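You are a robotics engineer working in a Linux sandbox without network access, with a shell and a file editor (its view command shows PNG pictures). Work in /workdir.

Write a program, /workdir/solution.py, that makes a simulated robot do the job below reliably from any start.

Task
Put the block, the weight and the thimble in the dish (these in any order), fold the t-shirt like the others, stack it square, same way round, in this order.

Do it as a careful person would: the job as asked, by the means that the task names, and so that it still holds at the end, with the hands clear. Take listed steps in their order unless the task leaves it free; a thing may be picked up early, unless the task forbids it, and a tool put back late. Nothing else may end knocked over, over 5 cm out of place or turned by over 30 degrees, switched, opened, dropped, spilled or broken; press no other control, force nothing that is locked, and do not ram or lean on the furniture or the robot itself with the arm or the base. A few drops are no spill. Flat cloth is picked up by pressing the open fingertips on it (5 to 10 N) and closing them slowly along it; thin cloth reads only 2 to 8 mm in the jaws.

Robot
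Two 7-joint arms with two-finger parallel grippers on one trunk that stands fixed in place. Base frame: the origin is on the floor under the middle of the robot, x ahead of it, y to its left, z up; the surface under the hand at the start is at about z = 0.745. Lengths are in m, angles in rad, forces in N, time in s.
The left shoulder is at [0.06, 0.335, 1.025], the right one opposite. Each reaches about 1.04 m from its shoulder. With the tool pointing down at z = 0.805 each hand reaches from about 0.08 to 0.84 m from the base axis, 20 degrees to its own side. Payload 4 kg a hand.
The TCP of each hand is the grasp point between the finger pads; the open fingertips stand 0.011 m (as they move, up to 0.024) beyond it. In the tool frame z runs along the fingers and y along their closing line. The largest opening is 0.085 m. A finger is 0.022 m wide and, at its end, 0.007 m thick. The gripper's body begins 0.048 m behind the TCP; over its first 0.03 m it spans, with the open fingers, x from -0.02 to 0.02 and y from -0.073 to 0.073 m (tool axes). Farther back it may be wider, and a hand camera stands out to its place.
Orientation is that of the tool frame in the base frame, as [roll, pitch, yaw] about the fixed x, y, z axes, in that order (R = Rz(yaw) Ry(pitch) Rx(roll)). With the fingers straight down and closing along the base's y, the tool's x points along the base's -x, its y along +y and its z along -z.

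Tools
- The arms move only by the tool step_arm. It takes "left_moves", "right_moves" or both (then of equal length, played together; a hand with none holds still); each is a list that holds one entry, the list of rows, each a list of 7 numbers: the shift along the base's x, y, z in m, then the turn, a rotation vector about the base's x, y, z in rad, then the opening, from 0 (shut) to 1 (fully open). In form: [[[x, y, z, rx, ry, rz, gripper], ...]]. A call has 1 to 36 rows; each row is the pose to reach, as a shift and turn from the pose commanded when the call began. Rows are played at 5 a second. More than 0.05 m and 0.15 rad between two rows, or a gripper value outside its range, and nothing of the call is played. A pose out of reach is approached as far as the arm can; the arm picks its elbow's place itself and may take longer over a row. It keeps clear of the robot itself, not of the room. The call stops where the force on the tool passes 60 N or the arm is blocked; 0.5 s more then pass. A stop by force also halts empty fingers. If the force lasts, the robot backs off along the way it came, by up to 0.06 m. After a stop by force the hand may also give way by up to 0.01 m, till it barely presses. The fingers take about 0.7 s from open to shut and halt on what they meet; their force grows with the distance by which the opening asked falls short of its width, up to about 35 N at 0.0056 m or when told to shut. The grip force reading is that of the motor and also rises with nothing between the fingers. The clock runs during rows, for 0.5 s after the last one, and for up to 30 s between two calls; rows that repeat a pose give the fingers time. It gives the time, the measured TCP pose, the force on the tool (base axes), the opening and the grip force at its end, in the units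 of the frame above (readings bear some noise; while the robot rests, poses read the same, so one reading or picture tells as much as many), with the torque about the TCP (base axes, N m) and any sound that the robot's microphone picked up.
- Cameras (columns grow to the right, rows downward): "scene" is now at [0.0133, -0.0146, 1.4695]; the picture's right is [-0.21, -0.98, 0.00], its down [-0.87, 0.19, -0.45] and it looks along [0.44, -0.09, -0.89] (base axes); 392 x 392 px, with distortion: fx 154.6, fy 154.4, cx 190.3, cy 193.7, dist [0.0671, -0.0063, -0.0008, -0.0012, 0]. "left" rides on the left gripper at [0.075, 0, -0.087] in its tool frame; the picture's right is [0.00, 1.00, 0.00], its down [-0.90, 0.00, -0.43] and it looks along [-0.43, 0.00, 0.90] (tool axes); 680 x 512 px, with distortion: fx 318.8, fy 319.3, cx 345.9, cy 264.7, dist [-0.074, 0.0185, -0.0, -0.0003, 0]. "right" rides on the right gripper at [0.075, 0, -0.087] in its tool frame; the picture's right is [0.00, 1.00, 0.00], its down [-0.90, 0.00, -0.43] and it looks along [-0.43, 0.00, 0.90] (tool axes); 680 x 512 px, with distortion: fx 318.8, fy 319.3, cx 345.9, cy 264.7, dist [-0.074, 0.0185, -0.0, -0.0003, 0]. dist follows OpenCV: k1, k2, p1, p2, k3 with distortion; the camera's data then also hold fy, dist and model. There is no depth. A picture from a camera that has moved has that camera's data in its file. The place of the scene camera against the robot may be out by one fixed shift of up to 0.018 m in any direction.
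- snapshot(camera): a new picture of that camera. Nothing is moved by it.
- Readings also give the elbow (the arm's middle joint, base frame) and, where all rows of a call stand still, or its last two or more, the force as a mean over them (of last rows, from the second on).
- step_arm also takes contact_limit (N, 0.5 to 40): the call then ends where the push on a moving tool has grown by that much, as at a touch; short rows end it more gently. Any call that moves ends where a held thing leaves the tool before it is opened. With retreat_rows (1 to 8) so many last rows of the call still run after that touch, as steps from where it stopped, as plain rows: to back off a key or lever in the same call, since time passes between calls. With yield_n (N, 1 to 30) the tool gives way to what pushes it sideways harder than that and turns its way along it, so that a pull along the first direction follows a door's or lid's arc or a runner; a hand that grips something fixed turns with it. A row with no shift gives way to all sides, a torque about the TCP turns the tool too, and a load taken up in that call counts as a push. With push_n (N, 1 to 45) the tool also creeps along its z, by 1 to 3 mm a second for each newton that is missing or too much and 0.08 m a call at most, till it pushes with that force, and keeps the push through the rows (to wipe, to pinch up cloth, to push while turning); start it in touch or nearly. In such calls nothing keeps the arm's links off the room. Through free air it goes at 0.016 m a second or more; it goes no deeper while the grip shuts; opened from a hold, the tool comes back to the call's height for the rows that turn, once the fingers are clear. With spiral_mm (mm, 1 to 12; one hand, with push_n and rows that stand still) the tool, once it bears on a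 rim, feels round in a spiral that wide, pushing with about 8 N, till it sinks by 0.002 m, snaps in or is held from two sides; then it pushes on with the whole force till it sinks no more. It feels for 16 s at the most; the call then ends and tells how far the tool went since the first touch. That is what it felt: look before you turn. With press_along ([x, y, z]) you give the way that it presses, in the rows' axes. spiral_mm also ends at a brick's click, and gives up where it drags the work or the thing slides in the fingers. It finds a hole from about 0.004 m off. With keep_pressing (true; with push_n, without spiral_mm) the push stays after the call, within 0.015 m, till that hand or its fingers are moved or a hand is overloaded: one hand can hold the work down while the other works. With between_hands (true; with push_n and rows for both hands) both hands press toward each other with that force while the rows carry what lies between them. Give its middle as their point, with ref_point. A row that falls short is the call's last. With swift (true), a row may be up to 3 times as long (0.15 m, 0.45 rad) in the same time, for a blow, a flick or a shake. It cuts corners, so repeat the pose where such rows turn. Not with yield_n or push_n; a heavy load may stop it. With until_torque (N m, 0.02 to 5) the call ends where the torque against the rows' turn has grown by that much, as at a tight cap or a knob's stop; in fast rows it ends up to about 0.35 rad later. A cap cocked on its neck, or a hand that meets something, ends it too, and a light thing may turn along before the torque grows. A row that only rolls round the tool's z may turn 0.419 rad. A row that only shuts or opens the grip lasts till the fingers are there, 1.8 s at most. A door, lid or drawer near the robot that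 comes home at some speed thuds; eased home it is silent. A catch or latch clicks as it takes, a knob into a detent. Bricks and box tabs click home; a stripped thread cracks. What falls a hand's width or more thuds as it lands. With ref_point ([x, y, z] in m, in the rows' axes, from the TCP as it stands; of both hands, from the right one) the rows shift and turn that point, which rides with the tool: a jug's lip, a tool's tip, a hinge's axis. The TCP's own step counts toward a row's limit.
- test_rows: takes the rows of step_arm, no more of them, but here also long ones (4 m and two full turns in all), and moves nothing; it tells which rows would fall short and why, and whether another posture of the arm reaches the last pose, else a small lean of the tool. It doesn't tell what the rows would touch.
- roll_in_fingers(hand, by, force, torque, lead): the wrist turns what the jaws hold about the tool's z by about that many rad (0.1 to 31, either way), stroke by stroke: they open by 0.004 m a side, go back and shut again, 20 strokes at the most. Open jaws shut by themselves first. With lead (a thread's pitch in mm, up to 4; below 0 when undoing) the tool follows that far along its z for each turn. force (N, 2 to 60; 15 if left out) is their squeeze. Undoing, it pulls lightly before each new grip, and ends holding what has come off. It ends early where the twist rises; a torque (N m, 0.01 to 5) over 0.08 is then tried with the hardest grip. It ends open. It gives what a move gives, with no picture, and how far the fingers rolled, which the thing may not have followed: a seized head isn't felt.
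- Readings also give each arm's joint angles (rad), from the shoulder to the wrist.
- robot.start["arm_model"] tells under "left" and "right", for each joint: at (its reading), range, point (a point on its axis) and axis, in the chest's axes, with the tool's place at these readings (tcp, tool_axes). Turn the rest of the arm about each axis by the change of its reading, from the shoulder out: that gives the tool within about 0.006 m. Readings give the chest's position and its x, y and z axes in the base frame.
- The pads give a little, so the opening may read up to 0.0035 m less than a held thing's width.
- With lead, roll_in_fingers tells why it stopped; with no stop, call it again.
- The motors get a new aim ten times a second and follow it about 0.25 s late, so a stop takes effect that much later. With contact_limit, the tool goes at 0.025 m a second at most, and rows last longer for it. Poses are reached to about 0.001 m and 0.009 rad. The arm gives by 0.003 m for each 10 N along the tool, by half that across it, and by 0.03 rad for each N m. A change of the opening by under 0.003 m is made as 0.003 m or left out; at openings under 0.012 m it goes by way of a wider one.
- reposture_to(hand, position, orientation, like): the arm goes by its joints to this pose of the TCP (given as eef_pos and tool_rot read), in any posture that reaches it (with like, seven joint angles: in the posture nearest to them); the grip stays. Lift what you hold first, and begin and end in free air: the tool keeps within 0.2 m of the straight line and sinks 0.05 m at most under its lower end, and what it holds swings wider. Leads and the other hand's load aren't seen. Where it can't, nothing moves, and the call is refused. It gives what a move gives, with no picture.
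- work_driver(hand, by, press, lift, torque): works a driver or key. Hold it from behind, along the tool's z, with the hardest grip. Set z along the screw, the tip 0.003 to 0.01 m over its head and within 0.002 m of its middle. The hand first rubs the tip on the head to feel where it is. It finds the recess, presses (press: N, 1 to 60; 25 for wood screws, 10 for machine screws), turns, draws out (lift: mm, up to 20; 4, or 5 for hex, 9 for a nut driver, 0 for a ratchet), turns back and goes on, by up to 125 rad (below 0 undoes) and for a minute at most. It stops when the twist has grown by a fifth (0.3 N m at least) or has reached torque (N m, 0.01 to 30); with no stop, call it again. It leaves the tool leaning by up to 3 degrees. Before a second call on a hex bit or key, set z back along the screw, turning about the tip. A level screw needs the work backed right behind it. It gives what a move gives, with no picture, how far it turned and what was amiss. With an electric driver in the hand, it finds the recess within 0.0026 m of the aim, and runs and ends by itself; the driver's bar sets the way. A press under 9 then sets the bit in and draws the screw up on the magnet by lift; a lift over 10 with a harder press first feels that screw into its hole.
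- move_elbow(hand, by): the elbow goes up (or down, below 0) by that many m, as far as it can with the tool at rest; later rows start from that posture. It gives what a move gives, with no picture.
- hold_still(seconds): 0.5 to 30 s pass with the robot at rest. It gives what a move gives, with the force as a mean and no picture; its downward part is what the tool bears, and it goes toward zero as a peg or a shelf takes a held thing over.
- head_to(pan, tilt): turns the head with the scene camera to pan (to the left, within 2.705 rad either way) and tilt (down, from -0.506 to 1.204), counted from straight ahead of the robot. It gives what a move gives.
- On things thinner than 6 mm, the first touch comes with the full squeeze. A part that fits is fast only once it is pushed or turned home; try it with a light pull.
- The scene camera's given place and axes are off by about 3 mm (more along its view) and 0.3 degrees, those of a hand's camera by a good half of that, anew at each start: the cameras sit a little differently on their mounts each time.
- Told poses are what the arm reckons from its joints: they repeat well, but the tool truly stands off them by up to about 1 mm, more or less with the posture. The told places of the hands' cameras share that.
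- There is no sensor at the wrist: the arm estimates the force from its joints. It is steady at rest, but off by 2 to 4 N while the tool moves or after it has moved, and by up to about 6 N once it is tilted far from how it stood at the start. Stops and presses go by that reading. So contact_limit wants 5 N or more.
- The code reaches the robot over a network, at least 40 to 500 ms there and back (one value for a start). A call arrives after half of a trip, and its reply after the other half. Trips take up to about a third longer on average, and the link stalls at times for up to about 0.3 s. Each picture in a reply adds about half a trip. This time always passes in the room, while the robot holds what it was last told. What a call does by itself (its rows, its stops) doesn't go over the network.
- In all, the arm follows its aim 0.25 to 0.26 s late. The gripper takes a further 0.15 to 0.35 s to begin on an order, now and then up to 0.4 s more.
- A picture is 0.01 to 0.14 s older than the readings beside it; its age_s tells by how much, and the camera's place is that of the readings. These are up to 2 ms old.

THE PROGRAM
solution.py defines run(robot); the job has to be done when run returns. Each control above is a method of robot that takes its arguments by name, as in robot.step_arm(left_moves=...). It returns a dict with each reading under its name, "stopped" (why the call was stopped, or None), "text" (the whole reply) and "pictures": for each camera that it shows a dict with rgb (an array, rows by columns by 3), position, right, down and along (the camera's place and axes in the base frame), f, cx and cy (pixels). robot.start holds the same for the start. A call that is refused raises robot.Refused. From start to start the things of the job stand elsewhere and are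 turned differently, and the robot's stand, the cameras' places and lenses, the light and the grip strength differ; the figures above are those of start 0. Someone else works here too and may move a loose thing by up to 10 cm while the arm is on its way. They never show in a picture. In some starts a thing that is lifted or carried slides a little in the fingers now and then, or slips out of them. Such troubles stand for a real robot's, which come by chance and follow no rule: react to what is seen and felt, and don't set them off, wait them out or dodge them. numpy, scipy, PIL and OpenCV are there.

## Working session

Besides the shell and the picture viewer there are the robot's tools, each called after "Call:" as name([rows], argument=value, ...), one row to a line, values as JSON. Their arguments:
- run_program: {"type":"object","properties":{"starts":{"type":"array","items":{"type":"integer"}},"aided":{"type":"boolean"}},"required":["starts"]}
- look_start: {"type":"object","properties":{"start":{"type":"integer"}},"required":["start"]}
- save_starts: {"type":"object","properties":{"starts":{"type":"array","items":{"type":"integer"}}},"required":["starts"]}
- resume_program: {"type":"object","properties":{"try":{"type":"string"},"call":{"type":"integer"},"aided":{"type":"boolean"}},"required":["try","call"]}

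Start 0 reads:
time_s: 0.0
left_eef_pos: [0.4331, 0.1547, 1.0616]
left_tool_rot: [-3.142, 0.0, -3.14]
left_contact_force: [0.0, 0.0, 0.0]
left_wrist_torque: [0.0, 0.0, 0.0]
left_grip_width: 0.0851
left_grasp_force: 0.1
left_joint angles: [-0.077, 0.328, -0.716, 1.499, 0.216, 1.396, 2.491]
left_elbow: [0.19, 0.347, 1.425]
right_eef_pos: [0.4152, -0.1979, 1.0825]
right_tool_rot: [3.141, 0.002, -3.14]
right_contact_force: [0.0, 0.0, 0.0]
right_wrist_torque: [0.0, 0.0, 0.0]
right_grip_width: 0.0851
right_grasp_force: 0.1
right_joint angles: [-0.518, 0.384, -1.248, 1.536, 0.367, 1.482, 2.403]
right_elbow: [0.1879, -0.414, 1.4168]
chest position: [-0.0, 0.0001, 1.0247]
chest axes: [[1.0, 0.0004, 0.0], [-0.0004, 1.0, 0.0], [0.0, 0.0, 1.0]]
head pan, tilt: [-0.209, 1.107]
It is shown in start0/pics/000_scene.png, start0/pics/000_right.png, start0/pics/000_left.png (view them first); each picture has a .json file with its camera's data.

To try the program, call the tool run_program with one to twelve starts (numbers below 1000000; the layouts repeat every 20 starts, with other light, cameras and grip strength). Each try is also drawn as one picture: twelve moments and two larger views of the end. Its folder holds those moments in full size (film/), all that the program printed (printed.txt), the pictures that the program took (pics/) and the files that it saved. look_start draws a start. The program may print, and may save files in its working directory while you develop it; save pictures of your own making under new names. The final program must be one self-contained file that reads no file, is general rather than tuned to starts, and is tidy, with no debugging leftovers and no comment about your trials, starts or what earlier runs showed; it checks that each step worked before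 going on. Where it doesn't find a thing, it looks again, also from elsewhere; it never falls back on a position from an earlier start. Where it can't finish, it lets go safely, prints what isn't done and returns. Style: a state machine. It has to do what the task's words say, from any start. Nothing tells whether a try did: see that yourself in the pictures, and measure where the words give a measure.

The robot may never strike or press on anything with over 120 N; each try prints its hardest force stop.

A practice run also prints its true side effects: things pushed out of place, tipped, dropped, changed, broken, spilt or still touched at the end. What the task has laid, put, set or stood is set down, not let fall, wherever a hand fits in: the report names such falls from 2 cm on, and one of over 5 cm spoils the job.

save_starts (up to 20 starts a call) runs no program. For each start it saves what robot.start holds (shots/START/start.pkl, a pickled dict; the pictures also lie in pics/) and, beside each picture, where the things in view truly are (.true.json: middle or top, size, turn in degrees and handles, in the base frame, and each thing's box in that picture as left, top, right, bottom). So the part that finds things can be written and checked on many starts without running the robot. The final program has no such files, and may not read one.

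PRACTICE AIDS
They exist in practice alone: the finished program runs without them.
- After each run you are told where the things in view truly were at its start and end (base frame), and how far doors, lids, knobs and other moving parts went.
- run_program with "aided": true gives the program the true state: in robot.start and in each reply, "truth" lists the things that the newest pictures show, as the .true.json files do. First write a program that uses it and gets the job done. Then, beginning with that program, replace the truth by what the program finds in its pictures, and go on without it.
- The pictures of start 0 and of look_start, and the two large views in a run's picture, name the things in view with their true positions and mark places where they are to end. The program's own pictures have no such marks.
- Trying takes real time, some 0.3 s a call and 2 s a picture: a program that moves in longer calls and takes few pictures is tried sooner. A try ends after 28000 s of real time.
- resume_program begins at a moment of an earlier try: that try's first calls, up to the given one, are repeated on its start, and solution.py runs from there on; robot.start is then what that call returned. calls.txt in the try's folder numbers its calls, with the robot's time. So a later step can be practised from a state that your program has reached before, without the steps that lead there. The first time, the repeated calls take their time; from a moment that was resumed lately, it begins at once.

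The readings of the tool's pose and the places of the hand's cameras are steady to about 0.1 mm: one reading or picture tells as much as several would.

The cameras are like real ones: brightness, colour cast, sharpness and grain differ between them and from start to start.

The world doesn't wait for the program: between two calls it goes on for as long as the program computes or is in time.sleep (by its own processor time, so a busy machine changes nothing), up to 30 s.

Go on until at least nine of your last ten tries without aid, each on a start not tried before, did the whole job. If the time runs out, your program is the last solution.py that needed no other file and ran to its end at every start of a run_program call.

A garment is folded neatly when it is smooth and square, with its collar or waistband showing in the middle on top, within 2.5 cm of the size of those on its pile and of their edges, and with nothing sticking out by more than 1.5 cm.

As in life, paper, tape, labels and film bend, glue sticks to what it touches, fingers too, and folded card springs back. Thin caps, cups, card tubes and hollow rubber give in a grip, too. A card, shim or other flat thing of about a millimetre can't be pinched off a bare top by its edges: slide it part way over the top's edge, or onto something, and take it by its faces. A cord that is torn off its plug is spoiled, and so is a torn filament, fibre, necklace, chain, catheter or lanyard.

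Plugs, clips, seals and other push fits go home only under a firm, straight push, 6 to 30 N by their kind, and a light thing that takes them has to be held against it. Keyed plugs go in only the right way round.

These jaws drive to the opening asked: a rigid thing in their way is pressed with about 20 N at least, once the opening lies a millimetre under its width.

```bash
cd /workdir; ls -laR . | head -50; cat start0/pics/*.json; nproc; free -g; python3 -c "import cv2, scipy, numpy; print(cv2.__version__, scipy.__version__, numpy.__version__)"; pip list 2>/dev/null
```

```text
.:
total 16
drwxr-xr-x  4 agent agent 4096 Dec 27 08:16 .
drwxr-xr-x 22 root  root  4096 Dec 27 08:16 ..
drwxr-xr-x  2 agent agent 4096 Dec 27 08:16 pics
drwxr-xr-x  3 agent agent 4096 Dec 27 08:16 start0

./pics:
total 8
drwxr-xr-x 2 agent agent 4096 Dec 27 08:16 .
drwxr-xr-x 4 agent agent 4096 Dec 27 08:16 ..

./start0:
total 12
drwxr-xr-x 3 agent agent 4096 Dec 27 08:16 .
drwxr-xr-x 4 agent agent 4096 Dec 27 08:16 ..
drwxr-xr-x 2 agent agent 4096 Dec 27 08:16 pics

./start0/pics:
total 1064
drwxr-xr-x 2 agent agent   4096 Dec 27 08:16 .
drwxr-xr-x 3 agent agent   4096 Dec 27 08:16 ..
-rw-r--r-- 1 agent agent    271 Jan  1  1970 000_left.json
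-rw-r--r-- 1 agent agent 406649 Jan  1  1970 000_left.png
-rw-r--r-- 1 agent agent    271 Jan  1  1970 000_right.json
-rw-r--r-- 1 agent agent 441630 Jan  1  1970 000_right.png
-rw-r--r-- 1 agent agent    280 Jan  1  1970 000_scene.json
-rw-r--r-- 1 agent agent 216702 Jan  1  1970 000_scene.png
{"position": [0.3573, 0.1554, 1.1484], "right": [-0.0041, 1.0, 0.0007], "down": [0.9029, 0.0034, 0.4298], "along": [0.4298, 0.0024, -0.9029], "f": 318.8, "cx": 345.9, "cy": 264.7, "fy": 319.3, "dist": [-0.074, 0.0185, -0.0, -0.0003, 0], "model": "radial", "age_s": 0.047}{"position": [0.3392, -0.1973, 1.1697], "right": [-0.0029, 1.0, 0.001], "down": [0.9023, 0.0023, 0.4312], "along": [0.4312, 0.0021, -0.9023], "f": 318.8, "cx": 345.9, "cy": 264.7, "fy": 319.3, "dist": [-0.074, 0.0185, -0.0, -0.0003, 0], "model": "radial", "age_s": 0.031}{"position": [0.0133, -0.0146, 1.4695], "right": [-0.2072, -0.9783, 0.0], "down": [-0.8744, 0.1852, -0.4484], "along": [0.4387, -0.0929, -0.8938], "f": 154.6, "cx": 190.3, "cy": 193.7, "fy": 154.4, "dist": [0.0671, -0.0063, -0.0008, -0.0012, 0], "model": "radial", "age_s": 0.044}2
               total        used        free      shared  buff/cache   available
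Mem:               3           0           3           0           0           3
Swap:              0           0           0
4.12.0 1.16.1 2.3.5
```

View /workdir/start0/pics/000_scene.png

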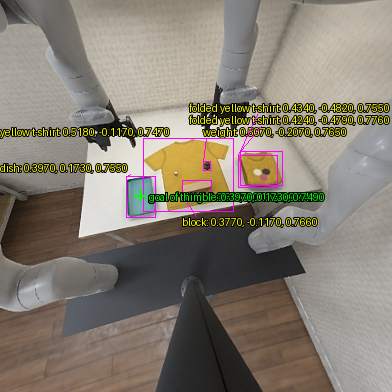

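View /workdir/start0/pics/000_right.png

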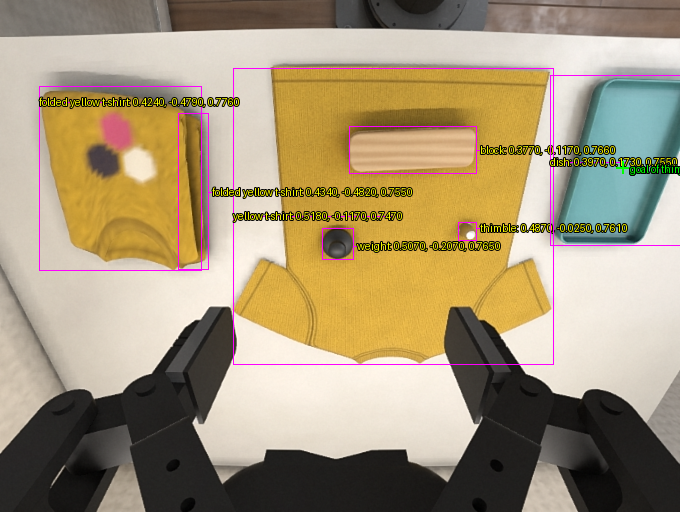

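View /workdir/start0/pics/000_left.png

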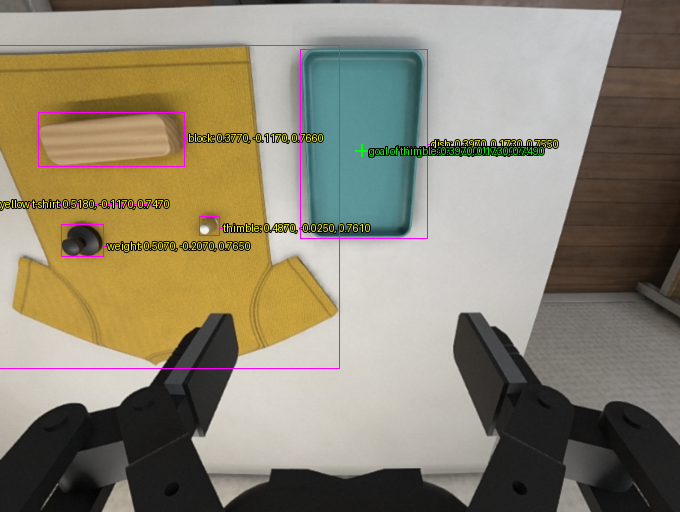

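Call:
save_starts(starts=[0,1,2,3,4,5,6,7,8,9,10,11,12,13,14,15,16,17,18,19])

```text
shots/0: start.pkl, pics/000_scene.true.json, pics/000_right.true.json, pics/000_left.true.json
shots/1: start.pkl, pics/000_scene.true.json, pics/000_right.true.json, pics/000_left.true.json
shots/2: start.pkl, pics/000_scene.true.json, pics/000_right.true.json, pics/000_left.true.json
shots/3: start.pkl, pics/000_scene.true.json, pics/000_right.true.json, pics/000_left.true.json
shots/4: start.pkl, pics/000_scene.true.json, pics/000_right.true.json, pics/000_left.true.json
shots/5: start.pkl, pics/000_scene.true.json, pics/000_right.true.json, pics/000_left.true.json
shots/6: start.pkl, pics/000_scene.true.json, pics/000_right.true.json, pics/000_left.true.json
shots/7: start.pkl, pics/000_scene.true.json, pics/000_right.true.json, pics/000_left.true.json
shots/8: start.pkl, pics/000_scene.true.json, pics/000_right.true.json, pics/000_left.true.json
shots/9: start.pkl, pics/000_scene.true.json, pics/000_right.true.json, pics/000_left.true.json
shots/10: start.pkl, pics/000_scene.true.json, pics/000_right.true.json, pics/000_left.true.json
shots/11: start.pkl, pics/000_scene.true.json, pics/000_right.true.json, pics/000_left.true.json
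shots/12: start.pkl, pics/000_scene.true.json, pics/000_right.true.json, pics/000_left.true.json
shots/13: start.pkl, pics/000_scene.true.json, pics/000_right.true.json, pics/000_left.true.json
shots/14: start.pkl, pics/000_scene.true.json, pics/000_right.true.json, pics/000_left.true.json
shots/15: start.pkl, pics/000_scene.true.json, pics/000_right.true.json, pics/000_left.true.json
shots/16: start.pkl, pics/000_scene.true.json, pics/000_right.true.json, pics/000_left.true.json
shots/17: start.pkl, pics/000_scene.true.json, pics/000_right.true.json, pics/000_left.true.json
shots/18: start.pkl, pics/000_scene.true.json, pics/000_right.true.json, pics/000_left.true.json
shots/19: start.pkl, pics/000_scene.true.json, pics/000_right.true.json, pics/000_left.true.json
```

```bash
cd /workdir; ls -R shots/0; cat shots/0/pics/000_scene.true.json; echo; cat shots/0/pics/000_right.true.json; echo; python3 -c "
import pickle
s=pickle.load(open('shots/0/start.pkl','rb'))
for k,v in s.items():
    if k=='pictures':
        for c,p in v.items(): print(c,{a:(b if a!='rgb' else b.shape) for a,b in p.items()})
    else: print(k,repr(v))
"
```

```text
shots/0:
pics
start.pkl

shots/0/pics:
000_left.json
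000_left.png
000_left.true.json
000_right.json
000_right.png
000_right.true.json
000_scene.json
000_scene.png
000_scene.true.json
{"time_s": 0.0, "things": [{"name": "block", "centre": [0.377, -0.117, 0.766], "size": [0.15, 0.045, 0.035], "yaw": -87.0, "tilt": 0, "foot_top_z": [0.748, 0.783], "box": [182, 180, 211, 195]}, {"name": "dish", "top": [0.397, 0.173, 0.749], "size": [0.12, 0.2], "yaw": -90.0}, {"name": "weight", "centre": [0.507, -0.207, 0.765], "size": [0.044, 0.044, 0.036], "yaw": 90.0, "tilt": 0, "foot_top_z": [0.747, 0.783], "box": [203, 161, 210, 170]}, {"name": "thimble", "centre": [0.487, -0.025, 0.761], "size": [0.021, 0.021, 0.024], "yaw": 93.0, "tilt": 0, "foot_top_z": [0.749, 0.773]}, {"name": "yellow t-shirt", "centre": [0.518, -0.117, 0.747], "corners": [[0.287, 0.05, 0.747], [0.287, -0.283, 0.747], [0.633, -0.369, 0.748], [0.633, 0.136, 0.748]], "top_z": 0.752, "own_corners": [[0.287, -0.283, 0.747], [0.287, 0.05, 0.747], [0.633, 0.136, 0.748], [0.633, -0.369, 0.748]], "lies_open": 1.0, "neck": [0.721, -0.117, 0.747], "box": [143, 138, 233, 211]}, {"name": "dish", "centre": [0.397, 0.173, 0.755], "size": [0.13, 0.21, 0.02], "yaw": -90.0, "tilt": 0, "foot_top_z": [0.745, 0.765], "box": [126, 176, 155, 217]}, {"name": "folded yellow t-shirt", "centre": [0.424, -0.479, 0.776], "size": [0.189, 0.229, 0.021], "yaw": -98.0, "tilt": 0, "foot_top_z": [0.766, 0.787], "box": [240, 151, 282, 185]}, {"name": "folded yellow t-shirt", "centre": [0.434, -0.482, 0.755], "size": [0.189, 0.229, 0.021], "yaw": -100.0, "tilt": 0, "foot_top_z": [0.743, 0.767], "box": [238, 155, 277, 187]}]}
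{"time_s": 0.0, "things": [{"name": "block", "centre": [0.377, -0.117, 0.766], "size": [0.15, 0.045, 0.035], "yaw": -87.0, "tilt": 0, "foot_top_z": [0.748, 0.783], "box": [349, 126, 476, 173]}, {"name": "dish", "top": [0.397, 0.173, 0.749], "size": [0.12, 0.2], "yaw": -90.0}, {"name": "weight", "centre": [0.507, -0.207, 0.765], "size": [0.044, 0.044, 0.036], "yaw": 90.0, "tilt": 0, "foot_top_z": [0.747, 0.783], "box": [322, 228, 353, 259]}, {"name": "thimble", "centre": [0.487, -0.025, 0.761], "size": [0.021, 0.021, 0.024], "yaw": 93.0, "tilt": 0, "foot_top_z": [0.749, 0.773], "box": [458, 222, 476, 240]}, {"name": "yellow t-shirt", "centre": [0.518, -0.117, 0.747], "corners": [[0.287, 0.05, 0.747], [0.287, -0.283, 0.747], [0.633, -0.369, 0.748], [0.633, 0.136, 0.748]], "top_z": 0.752, "own_corners": [[0.287, -0.283, 0.747], [0.287, 0.05, 0.747], [0.633, 0.136, 0.748], [0.633, -0.369, 0.748]], "lies_open": 1.0, "neck": [0.721, -0.117, 0.747], "box": [233, 68, 553, 364]}, {"name": "dish", "centre": [0.397, 0.173, 0.755], "size": [0.13, 0.21, 0.02], "yaw": -90.0, "tilt": 0, "foot_top_z": [0.745, 0.765], "box": [550, 75, 700, 245]}, {"name": "folded yellow t-shirt", "centre": [0.424, -0.479, 0.776], "size": [0.189, 0.229, 0.021], "yaw": -98.0, "tilt": 0, "foot_top_z": [0.766, 0.787], "box": [39, 86, 201, 270]}, {"name": "folded yellow t-shirt", "centre": [0.434, -0.482, 0.755], "size": [0.189, 0.229, 0.021], "yaw": -100.0, "tilt": 0, "foot_top_z": [0.743, 0.767], "box": [178, 113, 208, 269]}]}
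stopped None
text 'time_s: 0.0\nleft_eef_pos: [0.4331, 0.1547, 1.0616]\nleft_tool_rot: [-3.142, 0.0, -3.14]\nleft_contact_force: [0.0, 0.0, 0.0]\nleft_wrist_torque: [0.0, 0.0, 0.0]\nleft_grip_width: 0.0851\nleft_grasp_force: 0.1\nleft_joint angles: [-0.077, 0.328, -0.716, 1.499, 0.216, 1.396, 2.491]\nleft_elbow: [0.19, 0.347, 1.425]\nright_eef_pos: [0.4152, -0.1979, 1.0825]\nright_tool_rot: [3.141, 0.002, -3.14]\nright_contact_force: [0.0, 0.0, 0.0]\nright_wrist_torque: [0.0, 0.0, 0.0]\nright_grip_width: 0.0851\nright_grasp_force: 0.1\nright_joint angles: [-0.518, 0.384, -1.248, 1.536, 0.367, 1.482, 2.403]\nright_elbow: [0.1879, -0.414, 1.4168]\nchest position: [-0.0, 0.0001, 1.0247]\nchest axes: [[1.0, 0.0004, 0.0], [-0.0004, 1.0, 0.0], [0.0, 0.0, 1.0]]\nhead pan, tilt: [-0.209, 1.107]'
time_s 0.0
left_eef_pos [0.4331, 0.1547, 1.0616]
left_tool_rot [-3.142, 0.0, -3.14]
left_contact_force [0.0, 0.0, 0.0]
left_wrist_torque [0.0, 0.0, 0.0]
left_grip_width 0.0851
left_grasp_force 0.1
left_joint angles [-0.077, 0.328, -0.716, 1.499, 0.216, 1.396, 2.491]
left_elbow [0.19, 0.347, 1.425]
right_eef_pos [0.4152, -0.1979, 1.0825]
right_tool_rot [3.141, 0.002, -3.14]
right_contact_force [0.0, 0.0, 0.0]
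right_wrist_torque [0.0, 0.0, 0.0]
right_grip_width 0.0851
right_grasp_force 0.1
right_joint angles [-0.518, 0.384, -1.248, 1.536, 0.367, 1.482, 2.403]
right_elbow [0.1879, -0.414, 1.4168]
chest position [-0.0, 0.0001, 1.0247]
chest axes [[1.0, 0.0004, 0.0], [-0.0004, 1.0, 0.0], [0.0, 0.0, 1.0]]
head pan, tilt [-0.209, 1.107]
scene {'position': array([ 0.0133, -0.0146,  1.4695]), 'right': array([-0.2072, -0.9783,  0.    ]), 'down': array([-0.8744,  0.1852, -0.4484]), 'along': array([ 0.4387, -0.0929, -0.8938]), 'f': 154.6, 'cx': 190.3, 'cy': 193.7, 'fy': 154.4, 'dist': array([ 0.0671, -0.0063, -0.0008, -0.0012,  0.    ]), 'model': 'radial', 'age_s': 0.044, 'rgb': (392, 392, 3)}
right {'position': array([ 0.3392, -0.1973,  1.1697]), 'right': array([-0.0029,  1.    ,  0.001 ]), 'down': array([0.9023, 0.0023, 0.4312]), 'along': array([ 0.4312,  0.0021, -0.9023]), 'f': 318.8, 'cx': 345.9, 'cy': 264.7, 'fy': 319.3, 'dist': array([-0.074 ,  0.0185, -0.    , -0.0003,  0.    ]), 'model': 'radial', 'age_s': 0.031, 'rgb': (512, 680, 3)}
left {'position': array([0.3573, 0.1554, 1.1484]), 'right': array([-4.1e-03,  1.0e+00,  7.0e-04]), 'down': array([0.9029, 0.0034, 0.4298]), 'along': array([ 0.4298,  0.0024, -0.9029]), 'f': 318.8, 'cx': 345.9, 'cy': 264.7, 'fy': 319.3, 'dist': array([-0.074 ,  0.0185, -0.    , -0.0003,  0.    ]), 'model': 'radial', 'age_s': 0.047, 'rgb': (512, 680, 3)}
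arm_model {'left': {'at': [-0.07679, 0.3276, -0.71489, 1.49889, 0.2159, 1.39591, 2.49041], 'range': [[-3.05433, 3.05433], [-2.19911, 2.19911], [-3.05433, 3.05433], [0.03491, 2.53073], [-3.05433, 3.05433], [-2.04204, 2.04204], [-3.05433, 3.05433]], 'point': [[0.06, 0.33, -0.1284], [0.0596, 0.3354, 0.0], [0.1266, 0.3469, 0.1992], [0.1905, 0.347, 0.3997], [0.3504, 0.2178, 0.3647], [0.4334, 0.1546, 0.3463], [0.4333, 0.1545, 0.1788]], 'axis': [[0.0, 0.0, -1.0], [-0.0768, 0.9971, 0.0], [0.3209, 0.0247, 0.9468], [0.5609, 0.8006, -0.211], [0.7843, -0.5954, -0.1743], [0.6047, 0.7965, 0.0], [-0.0002, 0.0002, -1.0]], 'slides': [False, False, False, False, False, False, False], 'tcp': [0.4332, 0.1545, 0.0368], 'tool_axes': [[-1.0, -0.0017, 0.0002], [-0.0017, 1.0, 0.0002], [-0.0002, 0.0002, -1.0]]}, 'right': {'at': [-0.51854, 0.3845, -1.24808, 1.53659, 0.36565, 1.48213, 2.40314], 'range': [[-3.05433, 3.05433], [-2.19911, 2.19911], [-3.05433, 3.05433], [0.03491, 2.53073], [-3.05433, 3.05433], [-2.04204, 2.04204], [-3.05433, 3.05433]], 'point': [[0.06, -0.33, -0.1284], [0.0573, -0.3347, 0.0], [0.1227, -0.3793, 0.195], [0.1874, -0.4139, 0.3923], [0.337, -0.2695, 0.3764], [0.4148, -0.1982, 0.3672], [0.4149, -0.198, 0.1997]], 'axis': [[0.0, 0.0, 1.0], [0.4956, 0.8686, 0.0], [-0.3258, 0.1859, -0.927], [-0.6064, 0.7112, 0.3557], [-0.7361, -0.6712, 0.0872], [-0.6738, 0.7389, -0.0005], [-0.0013, -0.0006, 1.0]], 'slides': [False, False, False, False, False, False, False], 'tcp': [0.4151, -0.1979, 0.0576], 'tool_axes': [[-1.0, -0.0009, -0.0013], [-0.0009, 1.0, 0.0006], [0.0013, 0.0006, -1.0]]}}
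```

```bash
cd /workdir; mkdir -p tmp; cat > tmp/mont.py <<'E'
import pickle, numpy as np, cv2
for cam in ['scene','left','right']:
    ims=[]
    for i in range(20):
        s=pickle.load(open(f'shots/{i}/start.pkl','rb'))
        im=np.ascontiguousarray(s['pictures'][cam]['rgb'][:,:,::-1])
        if cam!='scene': im=cv2.resize(im,(400,301),interpolation=cv2.INTER_AREA)
        else: im=cv2.resize(im,(392,392))
        cv2.putText(im,str(i),(5,25),0,0.9,(0,0,255),2)
        ims.append(im)
    M=np.vstack([np.hstack(ims[r*5:r*5+5]) for r in range(4)])
    cv2.imwrite(f'tmp/m_{cam}.png',M)
E
python3 tmp/mont.py
```

```text
(no output)
```

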